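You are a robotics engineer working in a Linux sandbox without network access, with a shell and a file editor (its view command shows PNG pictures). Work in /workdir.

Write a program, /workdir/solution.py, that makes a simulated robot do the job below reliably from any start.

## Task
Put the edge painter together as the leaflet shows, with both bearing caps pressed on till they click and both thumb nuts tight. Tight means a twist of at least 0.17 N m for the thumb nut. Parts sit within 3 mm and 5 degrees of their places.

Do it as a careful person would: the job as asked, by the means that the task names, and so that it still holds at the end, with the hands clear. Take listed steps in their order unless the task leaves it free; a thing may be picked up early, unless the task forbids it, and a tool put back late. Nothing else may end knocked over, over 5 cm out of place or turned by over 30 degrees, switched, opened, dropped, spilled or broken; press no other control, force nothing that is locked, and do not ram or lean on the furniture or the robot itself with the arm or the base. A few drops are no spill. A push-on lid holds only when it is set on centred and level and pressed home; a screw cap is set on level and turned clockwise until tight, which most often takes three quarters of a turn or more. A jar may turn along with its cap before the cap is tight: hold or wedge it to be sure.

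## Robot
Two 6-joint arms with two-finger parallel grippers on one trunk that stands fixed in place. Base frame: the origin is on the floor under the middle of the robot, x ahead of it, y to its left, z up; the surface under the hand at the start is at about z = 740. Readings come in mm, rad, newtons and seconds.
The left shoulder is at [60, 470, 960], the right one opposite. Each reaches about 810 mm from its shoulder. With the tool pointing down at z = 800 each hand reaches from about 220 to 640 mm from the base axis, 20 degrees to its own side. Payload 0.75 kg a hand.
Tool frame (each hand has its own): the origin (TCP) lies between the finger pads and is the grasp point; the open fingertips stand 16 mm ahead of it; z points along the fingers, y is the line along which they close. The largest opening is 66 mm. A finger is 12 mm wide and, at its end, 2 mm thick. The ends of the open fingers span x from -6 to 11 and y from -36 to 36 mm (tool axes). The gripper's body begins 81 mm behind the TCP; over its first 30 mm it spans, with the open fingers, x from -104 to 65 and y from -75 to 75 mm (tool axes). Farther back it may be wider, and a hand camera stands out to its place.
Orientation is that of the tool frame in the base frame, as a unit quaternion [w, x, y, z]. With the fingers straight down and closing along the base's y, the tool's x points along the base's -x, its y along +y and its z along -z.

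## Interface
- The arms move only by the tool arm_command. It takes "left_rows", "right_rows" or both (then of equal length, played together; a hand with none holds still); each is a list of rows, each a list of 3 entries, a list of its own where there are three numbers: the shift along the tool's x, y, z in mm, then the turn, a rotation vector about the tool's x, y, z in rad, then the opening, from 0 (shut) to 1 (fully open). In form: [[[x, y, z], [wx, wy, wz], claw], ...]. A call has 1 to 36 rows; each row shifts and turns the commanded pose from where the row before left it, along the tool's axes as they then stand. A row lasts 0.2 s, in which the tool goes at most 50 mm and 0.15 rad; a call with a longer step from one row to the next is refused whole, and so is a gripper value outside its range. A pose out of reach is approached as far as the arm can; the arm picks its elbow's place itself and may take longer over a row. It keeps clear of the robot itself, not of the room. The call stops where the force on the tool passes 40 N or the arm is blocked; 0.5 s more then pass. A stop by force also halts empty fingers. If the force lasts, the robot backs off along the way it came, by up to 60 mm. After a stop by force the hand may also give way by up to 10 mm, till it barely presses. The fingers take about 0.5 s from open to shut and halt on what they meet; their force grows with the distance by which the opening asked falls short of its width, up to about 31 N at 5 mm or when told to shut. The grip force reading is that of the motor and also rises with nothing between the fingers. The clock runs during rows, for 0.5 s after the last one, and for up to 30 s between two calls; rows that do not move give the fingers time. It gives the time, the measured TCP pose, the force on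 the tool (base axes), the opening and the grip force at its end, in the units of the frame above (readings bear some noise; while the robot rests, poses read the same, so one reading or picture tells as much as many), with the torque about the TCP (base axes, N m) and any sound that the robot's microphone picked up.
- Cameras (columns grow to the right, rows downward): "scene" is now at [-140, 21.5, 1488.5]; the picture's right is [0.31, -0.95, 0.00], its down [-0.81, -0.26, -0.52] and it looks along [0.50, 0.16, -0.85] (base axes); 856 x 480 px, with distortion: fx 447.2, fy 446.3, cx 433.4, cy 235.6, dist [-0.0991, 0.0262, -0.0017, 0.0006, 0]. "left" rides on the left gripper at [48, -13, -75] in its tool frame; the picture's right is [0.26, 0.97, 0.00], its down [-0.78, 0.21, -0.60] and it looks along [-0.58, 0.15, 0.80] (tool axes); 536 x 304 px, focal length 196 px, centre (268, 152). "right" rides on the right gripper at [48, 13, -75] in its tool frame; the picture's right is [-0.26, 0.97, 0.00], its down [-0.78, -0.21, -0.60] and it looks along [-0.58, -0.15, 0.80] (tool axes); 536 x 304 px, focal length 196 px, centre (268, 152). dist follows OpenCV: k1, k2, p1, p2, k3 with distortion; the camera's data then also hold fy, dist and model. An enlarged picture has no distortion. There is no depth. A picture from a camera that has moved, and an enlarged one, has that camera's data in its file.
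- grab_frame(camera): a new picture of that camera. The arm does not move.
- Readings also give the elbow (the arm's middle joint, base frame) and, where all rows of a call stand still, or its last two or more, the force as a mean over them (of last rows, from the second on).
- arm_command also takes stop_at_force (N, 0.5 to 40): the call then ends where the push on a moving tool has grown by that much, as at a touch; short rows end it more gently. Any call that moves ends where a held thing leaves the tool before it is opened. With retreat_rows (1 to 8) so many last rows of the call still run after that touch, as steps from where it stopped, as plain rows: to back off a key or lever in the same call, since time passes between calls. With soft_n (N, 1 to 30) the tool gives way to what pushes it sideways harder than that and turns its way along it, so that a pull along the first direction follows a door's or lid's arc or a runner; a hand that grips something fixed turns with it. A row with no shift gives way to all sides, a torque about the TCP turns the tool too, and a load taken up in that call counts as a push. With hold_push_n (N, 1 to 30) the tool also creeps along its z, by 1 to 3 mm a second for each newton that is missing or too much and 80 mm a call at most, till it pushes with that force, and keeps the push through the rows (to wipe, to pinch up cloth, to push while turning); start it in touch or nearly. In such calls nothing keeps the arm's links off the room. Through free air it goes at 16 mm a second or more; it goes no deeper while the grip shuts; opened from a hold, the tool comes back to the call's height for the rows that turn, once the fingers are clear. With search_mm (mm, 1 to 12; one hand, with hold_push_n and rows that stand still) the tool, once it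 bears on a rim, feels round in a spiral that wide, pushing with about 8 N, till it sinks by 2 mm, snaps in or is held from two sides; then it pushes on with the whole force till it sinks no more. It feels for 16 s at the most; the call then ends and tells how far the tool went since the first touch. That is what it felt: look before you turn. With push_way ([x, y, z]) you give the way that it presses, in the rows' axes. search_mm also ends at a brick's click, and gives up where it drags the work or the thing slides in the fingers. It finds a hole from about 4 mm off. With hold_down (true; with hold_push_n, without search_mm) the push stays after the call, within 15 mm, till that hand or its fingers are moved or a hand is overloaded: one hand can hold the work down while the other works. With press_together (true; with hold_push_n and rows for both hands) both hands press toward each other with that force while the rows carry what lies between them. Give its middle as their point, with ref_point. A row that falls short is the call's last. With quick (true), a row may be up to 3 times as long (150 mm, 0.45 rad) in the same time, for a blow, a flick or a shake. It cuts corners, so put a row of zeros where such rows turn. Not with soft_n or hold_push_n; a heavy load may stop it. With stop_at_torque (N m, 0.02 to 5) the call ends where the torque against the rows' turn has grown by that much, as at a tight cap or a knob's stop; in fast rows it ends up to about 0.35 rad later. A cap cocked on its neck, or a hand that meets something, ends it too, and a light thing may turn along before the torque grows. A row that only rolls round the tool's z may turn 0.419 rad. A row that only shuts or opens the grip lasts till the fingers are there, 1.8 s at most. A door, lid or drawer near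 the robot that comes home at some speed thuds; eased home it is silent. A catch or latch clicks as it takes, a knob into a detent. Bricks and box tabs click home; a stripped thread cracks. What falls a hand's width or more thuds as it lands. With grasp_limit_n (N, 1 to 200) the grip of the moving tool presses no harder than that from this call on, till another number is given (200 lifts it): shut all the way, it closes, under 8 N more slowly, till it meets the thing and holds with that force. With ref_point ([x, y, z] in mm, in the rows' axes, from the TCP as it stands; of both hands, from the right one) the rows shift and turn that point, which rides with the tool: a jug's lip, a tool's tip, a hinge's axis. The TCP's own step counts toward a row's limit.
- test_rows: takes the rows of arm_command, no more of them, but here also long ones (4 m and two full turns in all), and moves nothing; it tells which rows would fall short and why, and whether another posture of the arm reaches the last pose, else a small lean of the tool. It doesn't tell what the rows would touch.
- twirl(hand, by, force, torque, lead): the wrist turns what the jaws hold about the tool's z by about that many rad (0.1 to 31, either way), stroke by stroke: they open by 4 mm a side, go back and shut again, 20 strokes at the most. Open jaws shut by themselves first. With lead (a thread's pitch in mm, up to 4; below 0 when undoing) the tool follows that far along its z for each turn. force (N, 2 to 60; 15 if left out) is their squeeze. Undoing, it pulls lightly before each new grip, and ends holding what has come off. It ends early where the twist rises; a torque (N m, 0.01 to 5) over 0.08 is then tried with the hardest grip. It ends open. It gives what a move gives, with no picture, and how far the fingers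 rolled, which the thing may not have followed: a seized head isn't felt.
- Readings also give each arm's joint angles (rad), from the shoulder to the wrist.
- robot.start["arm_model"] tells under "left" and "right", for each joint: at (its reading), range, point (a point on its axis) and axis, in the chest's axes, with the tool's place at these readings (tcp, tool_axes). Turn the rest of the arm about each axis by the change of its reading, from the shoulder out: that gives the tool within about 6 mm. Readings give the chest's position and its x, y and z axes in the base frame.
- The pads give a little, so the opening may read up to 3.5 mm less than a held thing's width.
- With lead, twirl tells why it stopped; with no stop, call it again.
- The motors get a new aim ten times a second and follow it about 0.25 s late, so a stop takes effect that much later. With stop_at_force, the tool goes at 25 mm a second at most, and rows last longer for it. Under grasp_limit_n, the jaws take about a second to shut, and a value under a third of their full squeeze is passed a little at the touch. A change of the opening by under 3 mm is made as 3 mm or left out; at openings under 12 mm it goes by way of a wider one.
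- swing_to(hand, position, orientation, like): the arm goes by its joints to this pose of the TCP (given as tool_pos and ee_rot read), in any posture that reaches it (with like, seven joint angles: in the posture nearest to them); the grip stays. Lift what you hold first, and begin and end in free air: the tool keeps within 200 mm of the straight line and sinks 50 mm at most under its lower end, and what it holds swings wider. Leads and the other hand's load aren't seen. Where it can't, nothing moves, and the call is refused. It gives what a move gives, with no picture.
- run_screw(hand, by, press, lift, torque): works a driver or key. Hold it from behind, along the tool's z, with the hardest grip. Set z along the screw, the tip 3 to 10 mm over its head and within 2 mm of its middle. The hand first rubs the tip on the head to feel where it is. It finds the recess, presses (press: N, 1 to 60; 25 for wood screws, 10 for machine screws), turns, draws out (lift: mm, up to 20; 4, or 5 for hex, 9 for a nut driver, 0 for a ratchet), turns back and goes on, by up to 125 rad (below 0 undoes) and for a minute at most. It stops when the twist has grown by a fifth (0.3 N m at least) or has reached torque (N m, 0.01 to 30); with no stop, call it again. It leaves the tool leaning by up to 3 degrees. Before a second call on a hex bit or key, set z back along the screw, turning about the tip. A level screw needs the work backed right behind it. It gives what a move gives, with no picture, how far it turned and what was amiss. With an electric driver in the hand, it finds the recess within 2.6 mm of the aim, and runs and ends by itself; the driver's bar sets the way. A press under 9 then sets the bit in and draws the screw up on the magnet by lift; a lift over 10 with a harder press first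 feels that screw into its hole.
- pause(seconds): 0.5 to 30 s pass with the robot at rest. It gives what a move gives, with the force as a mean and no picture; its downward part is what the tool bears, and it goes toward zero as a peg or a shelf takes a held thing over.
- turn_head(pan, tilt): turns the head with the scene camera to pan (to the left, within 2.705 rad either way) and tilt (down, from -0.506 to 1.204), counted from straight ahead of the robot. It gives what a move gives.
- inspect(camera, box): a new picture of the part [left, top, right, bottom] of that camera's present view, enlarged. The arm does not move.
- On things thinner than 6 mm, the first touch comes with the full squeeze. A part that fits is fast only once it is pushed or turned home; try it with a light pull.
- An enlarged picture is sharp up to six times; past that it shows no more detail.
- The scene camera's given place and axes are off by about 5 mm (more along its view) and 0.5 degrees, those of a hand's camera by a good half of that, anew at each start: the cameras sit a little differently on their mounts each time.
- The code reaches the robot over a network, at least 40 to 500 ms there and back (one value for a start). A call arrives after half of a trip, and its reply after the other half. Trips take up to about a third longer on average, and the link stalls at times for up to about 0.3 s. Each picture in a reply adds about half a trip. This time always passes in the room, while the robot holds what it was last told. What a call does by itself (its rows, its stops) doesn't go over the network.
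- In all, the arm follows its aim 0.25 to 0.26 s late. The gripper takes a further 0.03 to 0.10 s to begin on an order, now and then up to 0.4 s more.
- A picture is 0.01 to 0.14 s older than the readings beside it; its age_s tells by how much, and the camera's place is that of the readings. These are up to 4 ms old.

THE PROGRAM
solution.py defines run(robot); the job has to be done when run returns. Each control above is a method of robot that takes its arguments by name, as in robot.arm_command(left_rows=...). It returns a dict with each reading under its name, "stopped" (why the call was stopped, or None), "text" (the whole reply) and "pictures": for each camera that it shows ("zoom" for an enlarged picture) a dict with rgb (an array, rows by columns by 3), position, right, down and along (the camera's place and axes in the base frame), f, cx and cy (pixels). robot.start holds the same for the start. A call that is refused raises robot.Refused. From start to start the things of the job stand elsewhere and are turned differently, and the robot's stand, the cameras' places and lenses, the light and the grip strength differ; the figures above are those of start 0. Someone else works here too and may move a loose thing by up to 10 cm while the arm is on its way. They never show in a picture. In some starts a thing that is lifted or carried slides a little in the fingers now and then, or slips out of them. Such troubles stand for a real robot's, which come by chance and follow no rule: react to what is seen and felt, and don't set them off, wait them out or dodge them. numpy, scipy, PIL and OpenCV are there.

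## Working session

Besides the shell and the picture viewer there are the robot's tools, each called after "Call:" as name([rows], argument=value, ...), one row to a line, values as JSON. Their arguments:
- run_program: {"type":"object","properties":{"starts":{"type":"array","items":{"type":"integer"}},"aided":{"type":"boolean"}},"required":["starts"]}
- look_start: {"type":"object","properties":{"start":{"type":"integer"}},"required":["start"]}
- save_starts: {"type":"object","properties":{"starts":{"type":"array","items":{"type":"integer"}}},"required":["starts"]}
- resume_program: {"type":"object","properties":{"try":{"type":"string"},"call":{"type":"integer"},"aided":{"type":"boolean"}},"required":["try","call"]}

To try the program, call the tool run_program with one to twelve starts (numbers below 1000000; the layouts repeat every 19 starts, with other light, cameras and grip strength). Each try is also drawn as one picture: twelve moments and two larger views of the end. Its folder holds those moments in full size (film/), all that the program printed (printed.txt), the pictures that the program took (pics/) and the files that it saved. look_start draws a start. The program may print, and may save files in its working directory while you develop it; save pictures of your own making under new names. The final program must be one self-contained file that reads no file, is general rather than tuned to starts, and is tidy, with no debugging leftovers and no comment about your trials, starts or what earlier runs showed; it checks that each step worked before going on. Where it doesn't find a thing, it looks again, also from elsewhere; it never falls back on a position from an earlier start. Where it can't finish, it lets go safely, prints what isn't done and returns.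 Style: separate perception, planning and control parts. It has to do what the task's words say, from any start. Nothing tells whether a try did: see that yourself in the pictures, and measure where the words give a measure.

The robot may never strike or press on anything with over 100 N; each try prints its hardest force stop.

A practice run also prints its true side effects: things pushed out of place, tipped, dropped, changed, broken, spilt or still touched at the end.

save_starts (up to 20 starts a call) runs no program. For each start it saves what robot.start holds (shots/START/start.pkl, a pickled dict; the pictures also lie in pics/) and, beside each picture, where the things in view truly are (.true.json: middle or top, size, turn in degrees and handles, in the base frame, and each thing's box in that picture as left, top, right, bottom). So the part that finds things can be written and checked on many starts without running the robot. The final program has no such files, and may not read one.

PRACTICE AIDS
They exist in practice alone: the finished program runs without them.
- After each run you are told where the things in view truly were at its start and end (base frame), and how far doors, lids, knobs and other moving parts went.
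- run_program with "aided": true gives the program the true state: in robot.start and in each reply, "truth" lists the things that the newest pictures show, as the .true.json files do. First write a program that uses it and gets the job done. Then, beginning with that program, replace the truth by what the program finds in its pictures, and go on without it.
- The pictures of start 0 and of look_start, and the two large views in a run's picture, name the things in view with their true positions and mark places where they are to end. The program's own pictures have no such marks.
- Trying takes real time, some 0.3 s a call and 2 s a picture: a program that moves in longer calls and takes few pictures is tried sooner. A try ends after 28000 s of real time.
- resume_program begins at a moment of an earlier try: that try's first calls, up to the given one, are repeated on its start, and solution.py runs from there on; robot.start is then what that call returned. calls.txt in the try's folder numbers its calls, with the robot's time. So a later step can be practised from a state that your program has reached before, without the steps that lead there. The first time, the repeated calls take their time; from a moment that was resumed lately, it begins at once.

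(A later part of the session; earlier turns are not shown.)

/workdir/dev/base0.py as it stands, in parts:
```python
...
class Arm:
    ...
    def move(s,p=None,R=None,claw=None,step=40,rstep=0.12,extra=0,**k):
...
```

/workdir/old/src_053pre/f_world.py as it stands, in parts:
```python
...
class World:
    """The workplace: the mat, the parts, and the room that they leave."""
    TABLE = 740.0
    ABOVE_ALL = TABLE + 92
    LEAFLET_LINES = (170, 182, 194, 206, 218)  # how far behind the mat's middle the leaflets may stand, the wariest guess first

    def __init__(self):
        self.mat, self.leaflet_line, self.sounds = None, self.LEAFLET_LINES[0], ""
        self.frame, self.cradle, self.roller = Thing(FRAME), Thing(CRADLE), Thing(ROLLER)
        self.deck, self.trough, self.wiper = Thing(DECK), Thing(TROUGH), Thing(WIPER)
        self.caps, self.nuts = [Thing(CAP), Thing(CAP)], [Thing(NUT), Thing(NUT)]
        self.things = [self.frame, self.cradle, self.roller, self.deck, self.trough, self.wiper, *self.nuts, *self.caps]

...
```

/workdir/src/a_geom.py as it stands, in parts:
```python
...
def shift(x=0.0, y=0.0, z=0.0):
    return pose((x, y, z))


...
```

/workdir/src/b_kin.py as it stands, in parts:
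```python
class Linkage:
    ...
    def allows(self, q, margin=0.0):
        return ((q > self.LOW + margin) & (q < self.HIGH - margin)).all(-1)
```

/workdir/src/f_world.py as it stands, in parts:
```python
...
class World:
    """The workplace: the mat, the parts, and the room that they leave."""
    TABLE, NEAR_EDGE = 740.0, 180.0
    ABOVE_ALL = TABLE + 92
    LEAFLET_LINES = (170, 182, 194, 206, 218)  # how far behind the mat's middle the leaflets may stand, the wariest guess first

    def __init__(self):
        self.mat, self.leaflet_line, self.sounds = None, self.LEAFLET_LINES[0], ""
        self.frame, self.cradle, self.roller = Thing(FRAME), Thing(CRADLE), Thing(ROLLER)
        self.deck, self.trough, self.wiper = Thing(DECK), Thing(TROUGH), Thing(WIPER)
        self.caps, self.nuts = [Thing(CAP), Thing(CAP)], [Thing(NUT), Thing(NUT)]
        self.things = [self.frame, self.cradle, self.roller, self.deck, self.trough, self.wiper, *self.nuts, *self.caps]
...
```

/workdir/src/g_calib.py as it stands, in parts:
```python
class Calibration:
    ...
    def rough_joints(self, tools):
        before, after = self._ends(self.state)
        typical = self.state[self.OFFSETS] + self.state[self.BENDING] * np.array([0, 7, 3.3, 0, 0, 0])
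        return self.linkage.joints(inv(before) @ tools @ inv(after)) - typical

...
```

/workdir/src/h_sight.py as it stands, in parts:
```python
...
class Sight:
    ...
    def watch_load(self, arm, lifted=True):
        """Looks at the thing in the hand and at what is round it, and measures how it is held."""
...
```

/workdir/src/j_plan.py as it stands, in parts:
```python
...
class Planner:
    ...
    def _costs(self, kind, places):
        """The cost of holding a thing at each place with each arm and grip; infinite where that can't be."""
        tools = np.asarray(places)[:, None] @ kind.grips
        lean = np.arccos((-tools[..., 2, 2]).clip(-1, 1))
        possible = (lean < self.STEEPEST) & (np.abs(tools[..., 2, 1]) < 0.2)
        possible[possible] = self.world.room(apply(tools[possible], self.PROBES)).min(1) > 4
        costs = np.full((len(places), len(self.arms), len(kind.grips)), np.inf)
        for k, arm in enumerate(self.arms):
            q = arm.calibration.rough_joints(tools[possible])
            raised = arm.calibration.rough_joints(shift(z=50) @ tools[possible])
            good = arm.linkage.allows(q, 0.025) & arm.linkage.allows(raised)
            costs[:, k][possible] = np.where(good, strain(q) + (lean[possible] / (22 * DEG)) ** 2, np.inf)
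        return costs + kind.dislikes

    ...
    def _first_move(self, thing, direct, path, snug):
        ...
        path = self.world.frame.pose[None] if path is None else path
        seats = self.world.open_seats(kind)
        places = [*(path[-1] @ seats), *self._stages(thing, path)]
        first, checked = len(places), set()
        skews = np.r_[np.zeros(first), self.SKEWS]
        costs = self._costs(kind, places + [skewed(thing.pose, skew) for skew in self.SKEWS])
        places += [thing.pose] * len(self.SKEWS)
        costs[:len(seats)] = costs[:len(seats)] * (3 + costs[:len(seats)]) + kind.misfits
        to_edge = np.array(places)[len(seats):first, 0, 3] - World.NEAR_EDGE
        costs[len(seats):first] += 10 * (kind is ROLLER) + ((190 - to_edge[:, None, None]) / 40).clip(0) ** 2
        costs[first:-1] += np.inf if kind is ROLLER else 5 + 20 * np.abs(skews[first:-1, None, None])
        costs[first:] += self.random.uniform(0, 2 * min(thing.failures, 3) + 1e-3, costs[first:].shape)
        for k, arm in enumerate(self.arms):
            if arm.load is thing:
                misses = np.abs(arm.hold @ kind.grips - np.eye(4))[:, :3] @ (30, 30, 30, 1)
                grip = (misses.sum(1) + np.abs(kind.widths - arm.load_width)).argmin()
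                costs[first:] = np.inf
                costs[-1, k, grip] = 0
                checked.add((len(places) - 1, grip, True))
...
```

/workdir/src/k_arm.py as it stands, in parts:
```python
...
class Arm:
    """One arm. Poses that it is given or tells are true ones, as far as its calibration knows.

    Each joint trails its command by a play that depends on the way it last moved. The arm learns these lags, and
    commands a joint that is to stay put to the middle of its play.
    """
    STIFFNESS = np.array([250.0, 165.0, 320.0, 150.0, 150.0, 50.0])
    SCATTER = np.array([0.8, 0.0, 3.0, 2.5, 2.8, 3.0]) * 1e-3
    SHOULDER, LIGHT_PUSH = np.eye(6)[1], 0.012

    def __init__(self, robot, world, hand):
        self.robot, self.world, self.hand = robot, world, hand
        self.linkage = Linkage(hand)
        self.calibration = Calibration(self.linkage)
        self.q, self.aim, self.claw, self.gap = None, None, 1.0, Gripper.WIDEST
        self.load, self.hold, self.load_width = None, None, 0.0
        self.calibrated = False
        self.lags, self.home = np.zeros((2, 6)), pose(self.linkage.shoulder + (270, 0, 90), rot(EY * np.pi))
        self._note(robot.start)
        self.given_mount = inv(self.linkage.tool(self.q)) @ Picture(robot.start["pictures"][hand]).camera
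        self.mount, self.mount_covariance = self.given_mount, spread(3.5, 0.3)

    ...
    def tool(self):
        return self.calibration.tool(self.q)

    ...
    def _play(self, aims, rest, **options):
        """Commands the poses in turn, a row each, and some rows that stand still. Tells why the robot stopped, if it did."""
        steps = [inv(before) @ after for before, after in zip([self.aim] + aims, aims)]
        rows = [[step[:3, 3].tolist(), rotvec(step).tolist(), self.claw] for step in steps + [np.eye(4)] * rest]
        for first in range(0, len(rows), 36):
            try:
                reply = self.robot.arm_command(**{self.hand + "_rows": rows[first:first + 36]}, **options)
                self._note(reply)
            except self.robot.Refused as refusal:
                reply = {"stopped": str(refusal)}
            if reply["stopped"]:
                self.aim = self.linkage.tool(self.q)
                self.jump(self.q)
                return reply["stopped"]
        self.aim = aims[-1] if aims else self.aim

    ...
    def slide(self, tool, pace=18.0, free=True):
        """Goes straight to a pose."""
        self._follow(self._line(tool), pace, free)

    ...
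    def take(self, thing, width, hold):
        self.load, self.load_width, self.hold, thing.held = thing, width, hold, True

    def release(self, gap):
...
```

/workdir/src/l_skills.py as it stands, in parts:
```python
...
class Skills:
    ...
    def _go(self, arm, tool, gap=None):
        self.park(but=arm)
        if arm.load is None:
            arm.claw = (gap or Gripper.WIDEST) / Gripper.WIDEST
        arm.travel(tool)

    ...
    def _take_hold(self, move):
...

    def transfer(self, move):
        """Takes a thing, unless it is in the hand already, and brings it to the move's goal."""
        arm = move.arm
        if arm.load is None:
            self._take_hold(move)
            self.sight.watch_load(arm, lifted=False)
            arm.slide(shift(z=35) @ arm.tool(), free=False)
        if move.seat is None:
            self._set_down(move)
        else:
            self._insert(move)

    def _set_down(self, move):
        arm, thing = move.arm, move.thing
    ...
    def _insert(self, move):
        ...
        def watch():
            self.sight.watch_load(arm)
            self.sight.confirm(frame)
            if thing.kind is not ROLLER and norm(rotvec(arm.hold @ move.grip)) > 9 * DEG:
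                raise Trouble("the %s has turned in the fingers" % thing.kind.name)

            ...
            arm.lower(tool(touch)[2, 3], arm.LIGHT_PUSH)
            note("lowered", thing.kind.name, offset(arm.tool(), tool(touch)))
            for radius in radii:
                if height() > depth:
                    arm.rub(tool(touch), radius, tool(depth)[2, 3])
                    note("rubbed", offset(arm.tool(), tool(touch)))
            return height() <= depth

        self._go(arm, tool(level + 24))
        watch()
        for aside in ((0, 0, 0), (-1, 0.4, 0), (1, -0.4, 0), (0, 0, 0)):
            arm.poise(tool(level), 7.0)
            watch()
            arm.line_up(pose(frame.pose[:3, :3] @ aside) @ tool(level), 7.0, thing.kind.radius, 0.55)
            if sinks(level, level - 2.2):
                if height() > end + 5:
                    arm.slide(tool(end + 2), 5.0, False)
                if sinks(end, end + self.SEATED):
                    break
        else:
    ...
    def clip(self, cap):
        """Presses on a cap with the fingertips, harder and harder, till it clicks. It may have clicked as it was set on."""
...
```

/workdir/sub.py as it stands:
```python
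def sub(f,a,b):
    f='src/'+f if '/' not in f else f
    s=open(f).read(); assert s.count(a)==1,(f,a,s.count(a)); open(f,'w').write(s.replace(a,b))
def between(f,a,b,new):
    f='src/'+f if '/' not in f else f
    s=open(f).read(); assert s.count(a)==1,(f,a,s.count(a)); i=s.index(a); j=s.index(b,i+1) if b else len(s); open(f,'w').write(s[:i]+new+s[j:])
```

```bash
cd /workdir; python3 - <<'E'
from sub import *
f='src/k_arm.py'
sub(f,"""    SHOULDER, LIGHT_PUSH = np.eye(6)[1], 0.012
""","""    SHOULDER, LIGHT_PUSH = np.eye(6)[1], 0.012
    GENTLE_GRIP, FULL_GRIP = 8.0, 200.0
""")
sub(f,"""        self.load, self.hold, self.load_width = None, None, 0.0
""","""        self.load, self.hold, self.load_width, self.gentle = None, None, 0.0, False
""")
sub(f,"""        for first in range(0, len(rows), 36):
            try:
                reply = self.robot.arm_command(**{self.hand + "_rows": rows[first:first + 36]}, **options)
""","""        limit = self.GENTLE_GRIP if self.gentle and self.load is not None else self.FULL_GRIP
        for first in range(0, len(rows), 36):
            try:
                reply = self.robot.arm_command(**{self.hand + "_rows": rows[first:first + 36]}, grasp_limit_n=limit, **options)
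""")
sub(f,"""        self.load, self.load_width, self.hold, thing.held = thing, width, hold, True
""","""        self.load, self.load_width, self.hold, self.gentle, thing.held = thing, width, hold, False, True
""")
f='src/l_skills.py'
between(f,'    def transfer(self, move):','        if move.seat is None:\n            self._set_down','''    def transfer(self, move):
        """Takes a thing, unless it is in the hand already, and brings it to the move's goal.

        Small things are carried gently: a hard pinch would shoot them away if they slipped.
        """
        arm, in_hand = move.arm, move.arm.load is not None
        if not in_hand:
            self._take_hold(move)
            self.sight.watch_load(arm, lifted=False)
        arm.gentle = move.thing.kind in (WIPER, CAP, NUT)
        if not in_hand:
            arm.slide(shift(z=35) @ arm.tool(), free=False)
''')
sub(f,"""        self._go(arm, tool(level + 24))
        watch()
""","""        self._go(arm, tool(level + 24))
        watch()
        arm.gentle = False
""")
f='src/j_plan.py'
sub(f,"""        to_edge = np.array(places)[len(seats):first, 0, 3] - World.NEAR_EDGE
        costs[len(seats):first] += 10 * (kind is ROLLER) + ((190 - to_edge[:, None, None]) / 40).clip(0) ** 2
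""","""        to_edge = (inv(self.world.mat) @ np.array(places))[len(seats):first, 0, 3] - World.NEAR_EDGE
        costs[len(seats):first] += 10 * (kind is ROLLER) + ((150 - to_edge[:, None, None]) / 45).clip(0) ** 2
""")
sub(f,"""            q = arm.calibration.rough_joints(tools[possible])
            raised = arm.calibration.rough_joints(shift(z=50) @ tools[possible])
            good = arm.linkage.allows(q, 0.025) & arm.linkage.allows(raised)
""","""            q, raised, drawn_back = map(arm.calibration.rough_joints, (held, shift(z=50) @ held, held @ shift(z=-50)))
            good = arm.linkage.allows(q, 0.025) & arm.linkage.allows(raised) & arm.linkage.allows(drawn_back)
""")
sub(f,"""        costs = np.full((len(places), len(self.arms), len(kind.grips)), np.inf)
""","""        held, costs = tools[possible], np.full((len(places), len(self.arms), len(kind.grips)), np.inf)
""")
sub('src/f_world.py',"""    TABLE, NEAR_EDGE = 740.0, 180.0
""","""    TABLE = 740.0
    NEAR_EDGE = -220.0  # where the table ends, from the mat's middle
""")
E
sed -n '/def transfer/,/def _set_down/p' src/l_skills.py
(OMP_NUM_THREADS=1 ARGS="v" ./o.sh dev/t80.py > /tmp/t80.txt 2>&1 &) ; for k in 1 4; do ARGS="$((k*10)) $((k*10+10))" OMP_NUM_THREADS=1 ./o.sh dev/t81.py > /tmp/t81_$k.txt 2>&1 ; done; cat /tmp/t81_[14].txt | cut -c1-220; cut -c1-230 /tmp/t80.txt
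```

```text
    def transfer(self, move):
        """Takes a thing, unless it is in the hand already, and brings it to the move's goal.

        Small things are carried gently: a hard pinch would shoot them away if they slipped.
        """
        arm, in_hand = move.arm, move.arm.load is not None
        if not in_hand:
            self._take_hold(move)
            self.sight.watch_load(arm, lifted=False)
        arm.gentle = move.thing.kind in (WIPER, CAP, NUT)
        if not in_hand:
            arm.slide(shift(z=35) @ arm.tool(), free=False)
        if move.seat is None:
            self._set_down(move)
        else:
            self._insert(move)

    def _set_down(self, move):
15 there is no way to move the bearing cap [631.  35.] [ 0. -0. -1.] [495.  20.]
Counter({'moves': 201, 'things': 90, 'noway': 1})
44 there is no way to move the bearing cap [245.  53.] [ 0. -1.  0.] [395.  20.]
Counter({'moves': 197, 'things': 90, 'noway': 1})
0 tro 0>0 | wip 0>0 | rol 0>0 | cap 0>0@300 37>52@300 0>0 | cap 14>14@420 52>37@400 0>0 | dec 0>0@320 7>7 | nut 22>22 | nut 0>0@300 0>0
1 tro 0>0 | wip 30>30@480 0>0 | rol 0>0 | cap 0>0@480 37>52@480 0>0 | cap 0>0@460 37>52@480 0>0 | dec 0>0@340 7>7 | nut 0>0 | nut 15>15@340 0>0
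2 tro 45>45@380 0>0 | wip 7>7 | rol 0>0 | cap 37>37@400 37>52@580 7>7 | cap 7>7@400 37>52@400 7>7 | dec 22>22 | nut 7>7 | nut 0>0@420 14>15
3 tro 0>0 | wip 7>7 | rol 0>0 | cap 0>0@400 52>37@400 0>0 | cap 7>7@400 37>52@420 0>0 | dec 30>30 | nut 15>14 | nut 7>7
4 tro 0>0 | wip 0>0 | rol 7>0 | cap 30>30@440 52>37@400 0>0 | cap 52>37@400 0>0 | dec 0>0 | nut 0>0 | nut 14>15@320 0>0
5 tro 7>7 | wip 7>7 | rol 0>0 | cap 15>14@320 52>37@360 0>0 | cap 22>22@520 52>37@460 0>0 | dec 0>0 | nut 0>0 | nut 7>7
6 tro 22>22 | wip 0>0 | rol 0>0 | cap 22>22@420 52>37@500 0>0 | cap 37>37@500 37>52@520 0>0 | dec 0>0 | nut 0>0 | nut 22>22
7 tro 0>0 | wip 0>0 | rol 0>0 | cap 22>22@320 37>52@460 0>0 | cap 52>37@500 7>7 | dec 0>0 | nut 0>0 | nut 14>14
8 tro 22>22@520 7>7 | wip 0>0 | rol 0>0 | cap 0>0@420 52>37@400 0>0 | cap 0>0@400 52>37@400 7>7 | dec 14>14 | nut 22>22 | nut 14>14@300 7>7
9 tro 37>37@380 0>0 | wip 37>37@520 15>15 | rol 7>0 | cap 14>14@460 37>52@340 0>0 | cap 7>7@420 37>52@340 7>7 | dec 30>30 | nut 0>0 | nut 7>7
10 tro 0>0 | wip 15>15 | rol 0>0 | cap 14>14@430 52>37@410 0>0 | cap 7>7@450 37>52@310 7>7 | dec 0>0@310 14>15 | nut 22>22 | nut 7>7
11 tro 0>0 | wip 29>29@490 7>7 | rol 0>0 | cap 37>52@390 0>0 | cap 0>0@410 52>37@430 0>0 | dec 15>15 | nut 7>7@350 0>0 | nut 7>7@370 7>7
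12 tro 7>7 | wip 0>0 | rol 0>0 | cap 14>14@420 37>52@360 0>0 | cap 37>52@300 0>0 | dec 22>22 | nut 22>22 | nut 15>15
13 tro 0>0 | wip 0>0 | rol 0>0 | cap 0>0@290 14>14@370 52>37@390 0>0 | cap 0>0@470 37>52@390 7>7 | dec 15>15 | nut 0>0 | nut 22>22
14 tro 7>7 | wip 14>14 | rol 0>7 | cap 37>52@430 0>0 | cap 0>0@430 52>37@430 0>0 | dec 0>0 | nut 0>0 | nut 0>0
15 tro 14>15 | wip 0>0 | rol 0>0 | cap 37>37@480 37>52@520 0>0 | cap 37>52@560 7>7 | dec 7>7 | nut 0>0 | nut 22>22
16 tro 0>0 | wip 0>0 | rol 0>0 | cap 7>7@480 52>37@480 0>0 | cap 0>0@320 52>37@320 0>0 | dec 14>14@480 22>22 | nut 7>7 | nut 15>15
17 tro 0>0 | wip 0>0 | rol 0>0 | cap 37>52@460 0>0 | cap 14>14@480 37>52@460 0>0 | dec 15>15 | nut 0>0 | nut 7>7
18 tro 22>22@490 15>15 | wip 7>7 | rol 0>22 | cap 37>52@570 15>15 | cap 37>52@450 22>22 | dec 0>0 | nut 7>7 | nut 0>0
moves 238 stages 94 [290. 320. 370. 420. 480.] ahead [138. 153. 159. 160. 184. 185. 195. 195. 195. 199. 205. 211.] strain 0.27 [0.98 3.37]
```

```bash
cd /workdir; ls; ls src old runs | head -120; cat mk.sh final.sh; wc -l src/*
```

```text
__pycache__
chk.py
data
dev
final.sh
hp.py
lint.py
mj.py
mk.sh
mont.py
nf.sh
o.sh
old
pics
r.sh
rs.sh
runs
sc.py
shots
solution.py
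src
start0
sub.py
t.sh
tr.sh
v
old:
a_geom.py
b_kin.py
c_shape.py
e_fit.py
final_055.py
final_0733.py
final_0734.py
final_1053.py
src_022
src_042
src_052
src_053pre
src_055
src_before_final
src_c

runs:
002_start1
003_start1
004_start1
005_start1
006_start1
007_start1
008_start1
009_start19
009_start20
009_start21
009_start22
009_start23
009_start24
009_start25
009_start26
009_start27
009_start28
010_start29
010_start30
010_start31
010_start32
010_start33
010_start34
010_start35
010_start36
010_start37
011_start1
012_start1
013_start1
014_start1
015_start1
016_start1
017_start1
018_start1
019_start1
020_start9
021_start9
022_start9
023_start9
024_start9
025_start9
026_start0
026_start2
026_start3
026_start4
027_start0
027_start10
027_start2
027_start4
027_start5
027_start6
027_start7
027_start8
028_start7
029_start7
030_start1
030_start11
030_start12
030_start13
030_start14
030_start15
030_start16
030_start17
030_start18
030_start9
031_start9
032_start38
032_start39
032_start40
032_start41
032_start42
032_start43
032_start44
032_start45
033_start38
034_start38
035_start46
035_start47
035_start48
035_start49
035_start50
035_start51
035_start52
035_start53
035_start54
035_start55
035_start56
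035_start57
036_start47
037_start58
037_start59
037_start60
037_start61
037_start62
037_start63
037_start64
037_start66
037_start68
037_start71
037_start72
037_start74
038_start58
#!/bin/bash
cat src/[a-z]_*.py dev/truth.py dev/harness.py "$@" > solution.py; python3 -m py_compile solution.py
#!/bin/bash
python3 - <<'PY'
import glob,re
s=''.join(open(f).read() for f in sorted(glob.glob('/workdir/src/[a-z]_*.py')))
s=re.sub(r'(?m)^\s*?note\(.*\n','',s) if False else ''.join(l for l in s.splitlines(True) if not l.lstrip().startswith('note('))
s=re.sub(r'\n+(# =====)',r'\n\n\n\1',s)
s=re.sub(r'\n{4,}','\n\n\n',s)
s=re.sub(r'(?m)(?<=[^\n])\n+(class |def )',lambda m:'\n\n\n'+m.group(1),s)
s=re.sub(r'(?m)^(# =====.*)\n\n\n',r'\1\n\n',s)
open('/workdir/solution.py','w').write(s)
PY
python3 -m py_compile solution.py && cp solution.py old/final_$(date +%H%M).py
    94 src/a_geom.py
    63 src/b_kin.py
   148 src/c_shape.py
   241 src/d_parts.py
   229 src/e_fit.py
    96 src/f_world.py
    68 src/g_calib.py
   159 src/g_find.py
   254 src/h_sight.py
   263 src/j_plan.py
   268 src/k_arm.py
   319 src/l_skills.py
   136 src/m_job.py
  2338 total
```

```bash
cd /workdir; ./final.sh; python3 lint.py; cat src/j_plan.py src/k_arm.py
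```

```text
never read: {'run': [2305]}
undefined: set()
lines 2313 longest 139 over 140: 0
[(2272, 'print("Trouble:", trouble)'), (2310, 'print("Giving up:", trouble)'), (2313, 'print("Not done: " + ", ".join(missing) if missing else "The edge painter is put together.")')]


# ======================================================================== planning

class Move:
    """One transfer of a thing: which arm takes it with which of its grips, and its goal, a pose on the table or a seat.

    A thing that is hard to reach is taken askew, so that the closing fingers turn it a little on the table. One that
    is hemmed in is taken snugly, with fingers that are barely wider than it.
    """

    def __init__(self, thing, arm, grip, goal, seat=None, skew=0.0, snug=False):
        self.thing, self.arm, self.goal, self.seat, self.skew, self.snug = thing, arm, goal, seat, skew, snug
        self.grip, self.width = thing.kind.grips[grip], thing.kind.widths[grip]
        self.wide = min(self.width + (5 if snug else 12) + 25 * abs(skew), Gripper.WIDEST)
        self.parting = min(self.width + 5, Gripper.WIDEST)

    def taking(self, place):
        """The pose of the tool that takes the thing from a place."""
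        return skewed(place, self.skew) @ self.grip


def skewed(place, angle):
    return nudged(place, np.r_[np.zeros(5), angle])


def strain(q):
    """How badly postures suit fine work: a stretched elbow, a straight wrist, joints near their ends."""
    return (((1.2 - q[..., 2]) / 0.3).clip(0) ** 2 + ((0.7 - q[..., 4]) / 0.3).clip(0) ** 2 + ((q[..., 4] - 1.9) / 0.2).clip(0) ** 2
            + ((np.abs(q[..., 3]) - 0.7) / 0.5).clip(0) ** 2 + ((np.abs(q[..., 5]) - 2.5) / 0.4).clip(0) ** 2)


def frame_gap(places, points):
    """How far the nearest of the points keeps from the frame's foot at each of its poses."""
    local = apply(np.linalg.inv(places), points)[..., :2]
    return np.linalg.norm((np.abs(local) - FRAME_FOOT).clip(0), axis=-1).min(-1)


def upright(arm, point, roll):
    """The pose of the tool at a point, pointing straight down, in which its last joint reads roll."""
    tool = pose(point, OVERTURNED[:3, :3])
    return tool @ turn(EZ, arm.linkage.side * (np.nan_to_num(arm.calibration.joints(tool)[5]) - roll))


class Planner:
    """Chooses arms, grips, resting places and views."""
    TRANSFER, STEEPEST, SKEWS = 6.0, 53 * DEG, np.array([-16, -8, 8, 16, 0]) * DEG
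    PROBES = np.vstack([corners((-104, -75, -120), (65, 75, -81)), corners((-24, -50, -53), (25, 50, -37))])

    def __init__(self, world, arms):
        self.world, self.arms = world, arms
        self.random = np.random.default_rng(0)

    def _costs(self, kind, places):
        """The cost of holding a thing at each place with each arm and grip; infinite where that can't be."""
        tools = np.asarray(places)[:, None] @ kind.grips
        lean = np.arccos((-tools[..., 2, 2]).clip(-1, 1))
        possible = (lean < self.STEEPEST) & (np.abs(tools[..., 2, 1]) < 0.2)
        possible[possible] = self.world.room(apply(tools[possible], self.PROBES)).min(1) > 4
        held, costs = tools[possible], np.full((len(places), len(self.arms), len(kind.grips)), np.inf)
        for k, arm in enumerate(self.arms):
            q, raised, drawn_back = map(arm.calibration.rough_joints, (held, shift(z=50) @ held, held @ shift(z=-50)))
            good = arm.linkage.allows(q, 0.025) & arm.linkage.allows(raised) & arm.linkage.allows(drawn_back)
            costs[:, k][possible] = np.where(good, strain(q) + (lean[possible] / (22 * DEG)) ** 2, np.inf)
        return costs + kind.dislikes

    def _has_room(self, move, place, taking, standing):
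        """Whether the open hand can come to the thing at a place to take it, or else leave it there."""
        hand = Gripper.shape(move.wide if taking else move.parting)
        least = 2.0 if move.seat is None and not move.snug else 2.5 if move.thing.kind is DECK else 0.5
        for back in (0, 20, 45):
            tool = (move.taking(place) if taking else place @ move.grip) @ shift(z=-back)
            if (self.world.room(apply(tool, hand.skin)).min() < 0.8 or self.world.clearance(hand, tool, standing) < least
                    or hand.clearance(move.thing.kind.shape, inv(tool) @ place) < 0.5 + abs(move.skew) * 3):
                return False
        return True

    def _widened(self, move, standing):
        """The move, with fingers that part as far at its goal as there is room for."""
        for extra in (14, 11, 8, 5):
            move.parting = min(move.width + extra, Gripper.WIDEST)
            if self._has_room(move, move.goal, False, standing):
                break
        return move

    def _stages(self, thing, path):
        """Poses on the own mat in which the thing may be put down, off the path that the frame is to take."""
        spots = apply(self.world.mat, grid((-175, -210), (125, 210), 20).reshape(-1, 3))
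        spots = spots[spots[:, 0] > 240 + thing.kind.radius / 2]
        outlines = np.vstack([apply(other.pose, shape.skin[::3])[:, :2] for other, shape in self.world.standing(thing)])
        gaps = np.linalg.norm(spots[:, None, :2] - outlines, axis=2).min(1)
        gaps = np.minimum(gaps, [frame_gap(path, spot[None]).min() - 10 for spot in spots]) - thing.kind.radius
        spots = spots[gaps > np.clip(np.sort(gaps)[-25], 8, 35)]
        return [pose(spot, rot(EZ * yaw)) @ rest for spot in self.random.permutation(spots)[:40] for rest in thing.kind.stages
                for yaw in np.arange(8) * np.pi / 4]

    def _cheapest_chain(self, costs, goals, direct):
        """The holds, each (place, arm, grip), that lead from one of the last places, by way of the middle ones, to one of
        the first few, the goals. Unless direct, only the way to the best of the middle ones."""
        first = len(costs) - len(self.SKEWS)
        worth = np.r_[np.zeros(goals), np.full(len(costs) - goals, np.inf)]
        for _ in range(3):
            worth[goals:first] = (costs[goals:first] + (costs + worth[:, None, None]).min(0)).min((1, 2)) + self.TRANSFER
        if not direct:
            worth[:goals], worth[goals:first] = np.inf, np.minimum(worth[goals:first], 100)
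        onward, places, chain = costs + worth[:, None, None], np.arange(first, len(costs)), []
        while places[0] >= goals and len(chain) < (8 if direct else 2):
            total = costs[places] + onward.min(0)
            if np.isinf(total.min()):
                return None
            k, arm, grip = np.unravel_index(total.argmin(), total.shape)
            chain += [(places[k], arm, grip), (onward[:, arm, grip].argmin(), arm, grip)]
            places = [chain[-1][0]]
        return chain

    def next_move(self, thing, direct=True, path=None):
        """The first transfer of the cheapest chain that brings a thing to its seat. Unless direct, it ends on the table.

        The hand keeps as far from the leaflets as it can.
        """
        for snug, line in itertools.product((False, True), World.LEAFLET_LINES):
            self.world.leaflet_line = line
            move = self._first_move(thing, direct, path, snug)
            if move:
                return move
        self.world.leaflet_line = World.LEAFLET_LINES[0]
        raise Trouble("there is no way to move the " + thing.kind.name)

    def _first_move(self, thing, direct, path, snug):
        kind, standing = thing.kind, self.world.standing(thing)
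        path = self.world.frame.pose[None] if path is None else path
        seats = self.world.open_seats(kind)
        places = [*(path[-1] @ seats), *self._stages(thing, path)]
        first, checked = len(places), set()
        skews = np.r_[np.zeros(first), self.SKEWS]
        costs = self._costs(kind, places + [skewed(thing.pose, skew) for skew in self.SKEWS])
        places += [thing.pose] * len(self.SKEWS)
        costs[:len(seats)] = costs[:len(seats)] * (3 + costs[:len(seats)]) + kind.misfits
        to_edge = (inv(self.world.mat) @ np.array(places))[len(seats):first, 0, 3] - World.NEAR_EDGE
        costs[len(seats):first] += 10 * (kind is ROLLER) + ((150 - to_edge[:, None, None]) / 45).clip(0) ** 2
        costs[first:-1] += np.inf if kind is ROLLER else 5 + 20 * np.abs(skews[first:-1, None, None])
        costs[first:] += self.random.uniform(0, 2 * min(thing.failures, 3) + 1e-3, costs[first:].shape)
        for k, arm in enumerate(self.arms):
            if arm.load is thing:
                misses = np.abs(arm.hold @ kind.grips - np.eye(4))[:, :3] @ (30, 30, 30, 1)
                grip = (misses.sum(1) + np.abs(kind.widths - arm.load_width)).argmin()
                costs[first:] = np.inf
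                costs[-1, k, grip] = 0
                checked.add((len(places) - 1, grip, True))
        for _ in range(600):
            chain = self._cheapest_chain(costs, len(seats), direct)
            if chain is None:
                return None
            moves = [Move(thing, self.arms[arm], grip, places[at], seats[at] if at < len(seats) else None, skews[at], snug and at >= first)
                     for at, arm, grip in chain]
            for (at, _, grip), move, taking in zip(chain, moves, itertools.cycle((True, False))):
                if (at, grip, taking) not in checked and not self._has_room(move, move.goal, taking, standing):
                    costs[at, :, grip] = np.inf
                    break
                checked.add((at, grip, taking))
            else:
                moves[0].goal, moves[0].seat = moves[1].goal, moves[1].seat
                return self._widened(moves[0], standing)

    def _building_prices(self, sites):
        """How hard it is to put the remaining parts on the frame at each site."""
        prices = np.zeros(len(sites))
        for thing in self.world.things:
            if thing.kind in SEATS and not thing.done:
                seats, options = apply(sites, np.array(SEATS[thing.kind])[:, :3, 3]), []
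                for arm in self.arms:
                    q = arm.calibration.rough_joints(poses(seats + 10 * EZ, np.broadcast_to(OVERTURNED[:3, :3], seats.shape + (3,))))
                    stretch = ((np.linalg.norm((seats - arm.linkage.shoulder)[..., :2], axis=-1) - 535) / 25).clip(0) ** 2
                    if thing.kind in (NUT, CAP):
                        stretch = np.where(q[..., 2] > 0.7, 2 * stretch, np.inf)
                    far = thing.loose and norm((thing.pose[:3, 3] - arm.linkage.shoulder)[:2]) > 620
                    options.append(stretch + far * (25 if thing.kind is ROLLER else self.TRANSFER / 2))
                prices += np.min(options, 0).mean(1)
        return prices

    def drag(self):
        """The move that drags the frame to the best site to build on, its path, and the things that must first be taken
        out of its way. There is no move if it may stay."""
        world, frame = self.world, self.world.frame
        steps = np.array(list(itertools.product(range(-195, 196, 15), range(-195, 196, 15), range(-60, 61, 12))))
        parts = steps[:, None] * np.linspace(0, 1, 13)[:, None]
        turns = Rotation.from_rotvec(parts.reshape(-1, 3)[:, 2:] * DEG * EZ).as_matrix().reshape(parts.shape + (3,))
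        paths, moving = poses(frame.pose[:3, 3] + parts * (1, 1, 0), turns @ frame.pose[:3, :3]), steps.any(1)
        feet = apply(paths[:, -1], corners((-80, -42, 0), (80, 42, 0)))
        inside = (np.abs(apply(inv(world.mat), feet)[..., :2] - (-17, 0)) < (168, 255)).all((1, 2)) & (feet[..., 0].min(1) > 230)
        effort = 8 + np.hypot(steps[:, 0], steps[:, 1]) / 30 + np.abs(steps[:, 2]) / 15
        prices = self._building_prices(paths[:, -1]) + moving * effort
        kept = np.isfinite(prices) & (inside | ~moving)
        paths, prices, moving, blocks = paths[kept], prices[kept], moving[kept], {}
        for thing, shape in world.standing(frame):
            outline = apply(thing.pose, shape.skin)
            outline = outline[ConvexHull(outline[:, :2]).vertices]
            gaps = frame_gap(paths, np.linspace(outline, np.roll(outline, 1, 0), 3).reshape(-1, 3))
            blocks[thing] = moving & (gaps.min(1) < np.minimum(14, gaps[:, 0] - 0.5))
            removal = np.inf if thing.kind in (CRADLE, ROLLER) else self.TRANSFER + 2 * thing.failures
            prices += np.where(blocks[thing], removal, np.minimum(((35 - gaps[:, -1]) / 12).clip(0) ** 2, 5))
        for site in np.argsort(prices)[:300]:
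            if np.isinf(prices[site]):
                break
            if not moving[site]:
                return None, None, []
            in_way = [thing for thing, blocked in blocks.items() if blocked[site]]
            standing = [pair for pair in world.standing(frame) if pair[0] not in in_way]
            costs = self._costs(FRAME, paths[site, ::6]).max(0)
            for arm, grip in zip(*np.unravel_index(np.argsort(costs, None)[:min(np.isfinite(costs).sum(), 4)], costs.shape)):
                move = Move(frame, self.arms[arm], grip, paths[site, -1])
                if all(self._has_room(move, place, True, standing) for place in paths[site, ::6]):
                    return self._widened(move, standing), paths[site], in_way
        raise Trouble("the frame can't be brought within reach")

    def presser(self, seat):
        """The arm that can best press on a cap at this seat, and the tool's pose on the frame with its fingertips on the cap."""
        outward, options = np.sign(seat[1, 3]) * EY, []
        for arm, way in itertools.product(self.arms, (-outward, outward)):
            axes = np.column_stack([way, np.cross(-EZ, way), -EZ])
            grip = pose(seat[:3, 3] + 6 * EZ + 0.7 * outward - axes @ Gripper.TIP, axes)
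            q = arm.calibration.joints(self.world.frame.pose @ grip)
            if arm.linkage.allows(q):
                options.append((strain(q) + (way @ outward > 0) * (0.3 + 9 * self.world.deck.done) + 0.2 * arm.parked, arm, grip))
        if not options:
            raise Trouble("no hand can press on the bearing cap")
        return min(options, key=lambda option: option[0])[1:]

    def turner(self, point):
        """The arm that can best turn a nut at this point."""
        strains = [strain(arm.calibration.joints(upright(arm, point, 0.0))) for arm in self.arms]
        return self.arms[np.nan_to_num(strains, nan=np.inf).argmin()]

    def _views(self, arm, targets, distance, lean):
        """Poses above all things in which the arm's camera looks at the targets from this far, and their strains."""
        count = len(targets)
        axes = (Rotation.from_rotvec(self.random.normal(0, lean * DEG, (count, 3)) * (1, 1, 0))
                * Rotation.from_rotvec(self.random.uniform(-np.pi, np.pi, (count, 1)) * EZ)).as_matrix() @ OVERTURNED[:3, :3]
        tools = poses(targets - (axes @ apply(arm.mount, np.reshape(distance, (-1, 1)) * EZ)[..., None])[..., 0], axes)
        q, skin = arm.calibration.rough_joints(tools), apply(tools, Gripper.shape(Gripper.WIDEST).skin[::3])
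        good = arm.linkage.allows(q, 0.15) & (skin[..., 2].min(1) > World.ABOVE_ALL - 8) & (self.world.room(skin).min(1) > 30)
< truncated lines 246-250 >
...lf.world.mat, self.random.uniform((-110, -180, 0), (50, 180, 0), (1500, 3)))
        tools, strains = self._views(arm, targets, *((355, 4) if first else (255, 18)))
        steep = (tools @ arm.mount)[:, 2, 2] < -0.7
        tools = tools[np.argsort(np.maximum(strains, 1) + 9 * ~steep, kind="stable")[:25]]
        return max(tools, key=lambda tool: np.trace(arm.calibration.camera(arm.calibration.rough_joints(tool), arm.mount)[1][:3, :3]))

    def view(self, thing, point, distance, facing=EZ):
        """The arm and pose for a clear look at a point of a thing from about the side to which it is facing, and its cost."""
        options = []
        for arm in (arm for arm in self.arms if arm.load is None):
            tools, strains = self._views(arm, np.tile(point, (600, 1)), distance * self.random.uniform(1, 1.2, (600, 1)), 16)
            eyes = (tools @ arm.mount)[:, :3, 3]
            askance, low = (0.75 - unit(eyes - point) @ facing).clip(0), eyes[:, 2] - point[2] < 0.6 * distance
            costs = strains + 20 * askance + 3 * low + 0.5 * arm.parked
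            for other, shape in self.world.standing(thing):
                costs += 6 * shape.hides(apply(inv(other.pose), eyes), apply(inv(other.pose), point))
            options += [(arm, tool, cost) for tool, cost in zip(tools, costs)]
        return min(options, key=lambda option: option[2], default=(None, None, np.inf))


# ======================================================================== control: one arm

class Arm:
    """One arm. Poses that it is given or tells are true ones, as far as its calibration knows.

    Each joint trails its command by a play that depends on the way it last moved. The arm learns these lags, and
    commands a joint that is to stay put to the middle of its play.
    """
    STIFFNESS = np.array([250.0, 165.0, 320.0, 150.0, 150.0, 50.0])
    SCATTER = np.array([0.8, 0.0, 3.0, 2.5, 2.8, 3.0]) * 1e-3
    SHOULDER, LIGHT_PUSH = np.eye(6)[1], 0.012
    GENTLE_GRIP, FULL_GRIP = 8.0, 200.0

    def __init__(self, robot, world, hand):
        self.robot, self.world, self.hand = robot, world, hand
        self.linkage = Linkage(hand)
        self.calibration = Calibration(self.linkage)
        self.q, self.aim, self.claw, self.gap = None, None, 1.0, Gripper.WIDEST
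        self.load, self.hold, self.load_width, self.gentle = None, None, 0.0, False
        self.calibrated = False
        self.lags, self.home = np.zeros((2, 6)), pose(self.linkage.shoulder + (270, 0, 90), rot(EY * np.pi))
        self._note(robot.start)
        self.given_mount = inv(self.linkage.tool(self.q)) @ Picture(robot.start["pictures"][hand]).camera
        self.mount, self.mount_covariance = self.given_mount, spread(3.5, 0.3)

    def _note(self, reply):
        w, *xyz = reply[self.hand + "_ee_rot"]
        tool = pose(reply[self.hand + "_tool_pos"], Rotation.from_quat([*xyz, w]).as_matrix())
        self._note_joints(self.linkage.fused(np.delete(reply[self.hand + "_joint angles"], 2), tool))
        self.gap = float(reply[self.hand + "_finger_gap"])
        self.world.sounds += str(reply.get("heard") or "")

    def _note_joints(self, q):
        self.calibration.fade(0.0 if self.q is None else norm(q - self.q))
        self.q = q

    def note_camera(self, camera):
        self._note_joints(self.linkage.fused(self.q, camera @ inv(self.given_mount)))

    def tool(self):
        return self.calibration.tool(self.q)

    def joints(self, tool):
        q = self.calibration.joints(tool)
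        if not self.linkage.allows(q, -0.04):
            raise Trouble("the arm can't reach a pose")
        return q

    def _command(self, q, way):
        """The command that brings each joint to q if it moves forward (way 1), backward (-1) or not at all (0)."""
        load = self.linkage.loads(q)[1]
        lags = self.lags + 1e-3 * np.array([[-3.3, 1.3 * load - 4, -3.3, -2.8, -6, -5], [2.9, 4 * load + 13, 15, 4, 4, 3]])
        return q - (lags[0] * (1 + way) + lags[1] * (1 - way)) / 2

    def _learn(self, wanted, way):
        miss = (self.q - wanted).clip(-0.008, 0.008) * (0.3, 0.3, 0.3, 0.2, 0.2, 0.2)
        self.lags = (self.lags + miss * np.array([way > 0.9, way < -0.9])).clip(-0.015, 0.015)

    def jump(self, q):
        """Goes by the joints. This also makes the command known again after the robot has changed it."""
        command = self._command(q, np.zeros(6))
        aim = self.linkage.tool(command)
        x, y, z, w = Rotation.from_matrix(aim[:3, :3]).as_quat().tolist()
        try:
            reply = self.robot.swing_to(hand=self.hand, position=aim[:3, 3].tolist(), orientation=[w, x, y, z],
                                        like=np.insert(command, 2, 0).tolist())
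        except self.robot.Refused:
            self.aim = self.linkage.tool(self.q) if self.aim is None else self.aim
            return
        self._note(reply)
        self.aim = self.linkage.tool(self.q) if reply["stopped"] else aim

    def _play(self, aims, rest, **options):
        """Commands the poses in turn, a row each, and some rows that stand still. Tells why the robot stopped, if it did."""
        steps = [inv(before) @ after for before, after in zip([self.aim] + aims, aims)]
        rows = [[step[:3, 3].tolist(), rotvec(step).tolist(), self.claw] for step in steps + [np.eye(4)] * rest]
        limit = self.GENTLE_GRIP if self.gentle and self.load is not None else self.FULL_GRIP
        for first in range(0, len(rows), 36):
            try:
                reply = self.robot.arm_command(**{self.hand + "_rows": rows[first:first + 36]}, grasp_limit_n=limit, **options)
                self._note(reply)
            except self.robot.Refused as refusal:
                reply = {"stopped": str(refusal)}
            if reply["stopped"]:
                self.aim = self.linkage.tool(self.q)
                self.jump(self.q)
                return reply["stopped"]
        self.aim = aims[-1] if aims else self.aim

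    def _send(self, commands, pace, rest=1):
        """Leads the command through joint angles, by at most pace mm a row."""
        aims = [self.aim]
        for command in commands:
            start, step = aims[-1], offset(self.linkage.tool(command), aims[-1])
            count = int(max(norm(step[:3]) / pace, norm(step[3:]) / 0.14)) + 1
            aims += [nudged(start, step * (k + 1) / count) for k in range(count)]
        reason = self._play(aims[1:], rest)
        if self.load is not None and self.gap < self.load_width - 5:
            name, self.load.held, self.load = self.load.kind.name, False, None
            raise Trouble("the %s slipped out of the fingers" % name)
        if reason:
            note("stopped", reason)
            raise Trouble("the %s arm was stopped on its way" % self.hand)

    def _follow(self, path, pace, free=True):
        """Goes through joint readings."""
        steps = np.diff([self.q, *path], axis=0)
        ways = np.tanh(steps * len(path) / 0.003)
        commands = [self._command(q, way) for q, way in zip(path, ways)]
        if norm(offset(self.linkage.tool(self._command(self.q, ways[0])), self.aim)[:3]) > pace:
            self._send([self._command(self.q, 0.8 * ways[0])], 40, 0)
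        self._send(commands, pace)
        if free:
            self._learn(path[-1], ways[-1])

    def _line(self, tool):
        start = self.tool()
        step = offset(tool, start)
        count = int(max(norm(step[:3]) / 15, norm(step[3:]) / 0.1)) + 1
        return [self.joints(nudged(start, step * (k + 1) / count)) for k in range(count)]

    def slide(self, tool, pace=18.0, free=True):
        """Goes straight to a pose."""
        self._follow(self._line(tool), pace, free)

    def drag(self, tool):
        """Goes straight to a pose with a thing that rubs on the table."""
        self._send([self._command(q, np.zeros(6)) for q in self._line(tool)], 5.0, 2)

    def _skin(self):
        points = Gripper.shape(Gripper.WIDEST).skin
        return points if self.load is None else np.vstack([points, apply(self.hold, self.load.kind.shape.skin)])

    def _raised(self, q):
        """The posture lifted till hand and load are above all things, and drawn in as far as that needs."""
        tool, skin = self.calibration.tool(q), self._skin()
        lift = max(World.ABOVE_ALL - apply(tool, skin)[:, 2].min(), 0)
        inward = unit((self.linkage.shoulder - tool[:3, 3]) * (1, 1, 0))
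        for pull in range(0, 120, 5):
            place = pose(lift * EZ + pull * inward) @ tool
            raised = self.calibration.joints(place)
            if self.linkage.allows(raised, -0.04) and (self.world.mat is None or self.world.room(apply(place, skin)).min() > 8):
                return raised
        return q

    def travel(self, tool):
        """Goes over all things to a pose."""
        goal = self.joints(tool)
        first, last = self._raised(self.q), self._raised(goal)
        count = int(np.abs(last - first).max() / 0.12) + 1
        path = [self._raised(first + (last - first) * k / count) for k in range(count + 1)]
        path = [q for q in path if min(norm(q - self.q), norm(q - goal)) > 0.01]
        self._follow(path + [goal], 48.0 if self.load is None else 35.0)

    @property
    def parked(self):
        return self.aim is not None and norm(self.tool()[:3, 3] - self.home[:3, 3]) < 40

    def park(self):
        """Goes to rest at its own side, out of the scene camera's view."""
        if not self.parked:
            if self.aim is not None:
                self.travel(self.home)
            self.jump(self.joints(self.home))

    def _lowered(self, q, height):
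        """The posture in which the shoulder alone has brought the tool to a height."""
        q = q.copy()
        for _ in range(2):
            q[1] += (height - self.calibration.tool(q)[2, 3]) / self.linkage.jacobian(q)[2, 1]
        return q

    def poise(self, tool, above, pace=12.0):
        """Goes to where the shoulder alone still has to lower the tool by some mm to reach the pose."""
        self.slide(self.calibration.tool(self._lowered(self.joints(tool), tool[2, 3] + above)), pace)

    def line_up(self, tool, above, size, tolerance):
        """Hovers some mm above a pose, and trims the other joints till lowering the shoulder alone would meet it.

        size is that of the thing in hand.
        """
        weights, level = np.diag([1, 1, 1, 15 + 0.3 * size, 15 + 0.3 * size, size]), tool[2, 3]
        for attempt in range(12):
            landing = self._lowered(self.q, level)
            error = weights @ offset(tool @ shift(z=12), self.calibration.tool(landing) @ shift(z=12))
            if norm(error) < tolerance * (1 + 0.1 * attempt) and self.tool()[2, 3] < level + above + 6:
                break
            jacobian = weights @ self.linkage.jacobian(landing)
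            reach = np.linalg.norm(jacobian - np.outer(jacobian[:, 1], jacobian[2] / jacobian[2, 1]), axis=0)
            options = []
            for used in list(itertools.product((0, 1), (1,), (0, 1), (0, 1), (0, 1), (0, 1)))[1:]:
                step = np.linalg.lstsq(jacobian * used, error, rcond=None)[0]
                options.append((norm(jacobian @ step - error) ** 2 + 0.4 * norm(self.SCATTER * reach * used) ** 2, step * used))
            wanted = self.q + 0.85 * min(options, key=lambda option: option[0])[1] * (1 - self.SHOULDER)
            if not -3 < self.calibration.tool(wanted)[2, 3] - level - above < 5:
                wanted = self._lowered(wanted, level + above)
            way = np.sign(wanted - self.q)
            self._send([self._command(wanted, way + 0.25 * (-1) ** attempt * self.SHOULDER * (way == 0))], 40, int(way[1] != 0))
            self._learn(wanted, way)
        note("lined up", attempt, norm(error), self.tool()[2, 3] - level)

    def lower(self, height, push=0.0):
        """Lowers the tool with the shoulder alone, and commands that joint farther by the angle push.

        Tells how far above the height the tool has come to rest.
        """
        start = self.q
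        self._send([self._command(start, 0.8 * self.SHOULDER)], 40, 0)
        self._send([self._command(self._lowered(start, height) + push * self.SHOULDER, self.SHOULDER)], 5.0)
        return self.tool()[2, 3] - height

    def settle(self, tool, tolerance):
        """Comes down to a pose from just above it, and again if that ends too far off."""
        overshoot = 0.0
        for attempt in range(3):
            if attempt:
                self.poise(tool, 5.0)
            self.line_up(tool, 5.0, 10, tolerance)
            overshoot = np.clip(-self.lower(tool[2, 3] + overshoot), 0, 3)
            note("settled", offset(self.tool(), tool))
            if np.abs(offset(self.tool(), tool)[:3]).max() < 1.3 + tolerance:
                break

    def rub(self, tool, radius, floor):
        """Leads the tool round a small level circle about a pose, step by step, till it has sunk to the height floor.

        The wrist alone does this; the other joints keep up their push.
        """
        angles = np.linspace(0, 2 * np.pi, 9) + radius
        circle = radius * np.column_stack([np.cos(angles), np.sin(angles), 0 * angles])
        by_wrist = np.vstack([np.zeros((3, 3)), np.linalg.inv(self.linkage.jacobian(self.q)[[0, 1, 5], 3:])])
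        centre = self.linkage.joints(self.aim) + by_wrist @ (0.8 * offset(tool, self.tool())[[0, 1, 5]].clip(-3, 3))
        for command in (*(centre + circle @ by_wrist.T), centre):
            if self.tool()[2, 3] > floor:
                self._send([command], 40, 0)

    def press(self, force, pace=5.0):
        """Bears down from a touch with about this force."""
        torques = self.linkage.jacobian(self.q)[2] * -1e-3 * force
        self._send([self._command(self.q, np.zeros(6)) + torques / self.STIFFNESS], pace, 3)

    def relax(self):
        self._send([self._command(self.q, np.zeros(6))], 20, 0)

    def roll(self, angle, aside=0.0, pace=0.148, rest=0, **options):
        """Turns the hand about a line along the fingers, aside of the TCP toward its x. Tells whether it was stopped."""
        count = int(abs(angle) / pace) + 1
        aims = [self.aim @ shift(aside) @ turn(EZ, angle * (k + 1) / count) @ shift(-aside) for k in range(count)]
        return self._play(aims, rest, **options) is not None

    def open_to(self, gap):
        self.claw = float(np.clip(gap / Gripper.WIDEST, 0, 1))
        self._send([], 1, 2)

    def shut_on(self, width):
        """Shuts the fingers, and tells whether they hold something of that width."""
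        self.open_to(0)
        return -4.5 < self.gap - width < 2

    def take(self, thing, width, hold):
        self.load, self.load_width, self.hold, self.gentle, thing.held = thing, width, hold, False, True

    def release(self, gap):
        if self.load is not None:
            self.load.held, self.load = False, None
        self.open_to(gap)
```

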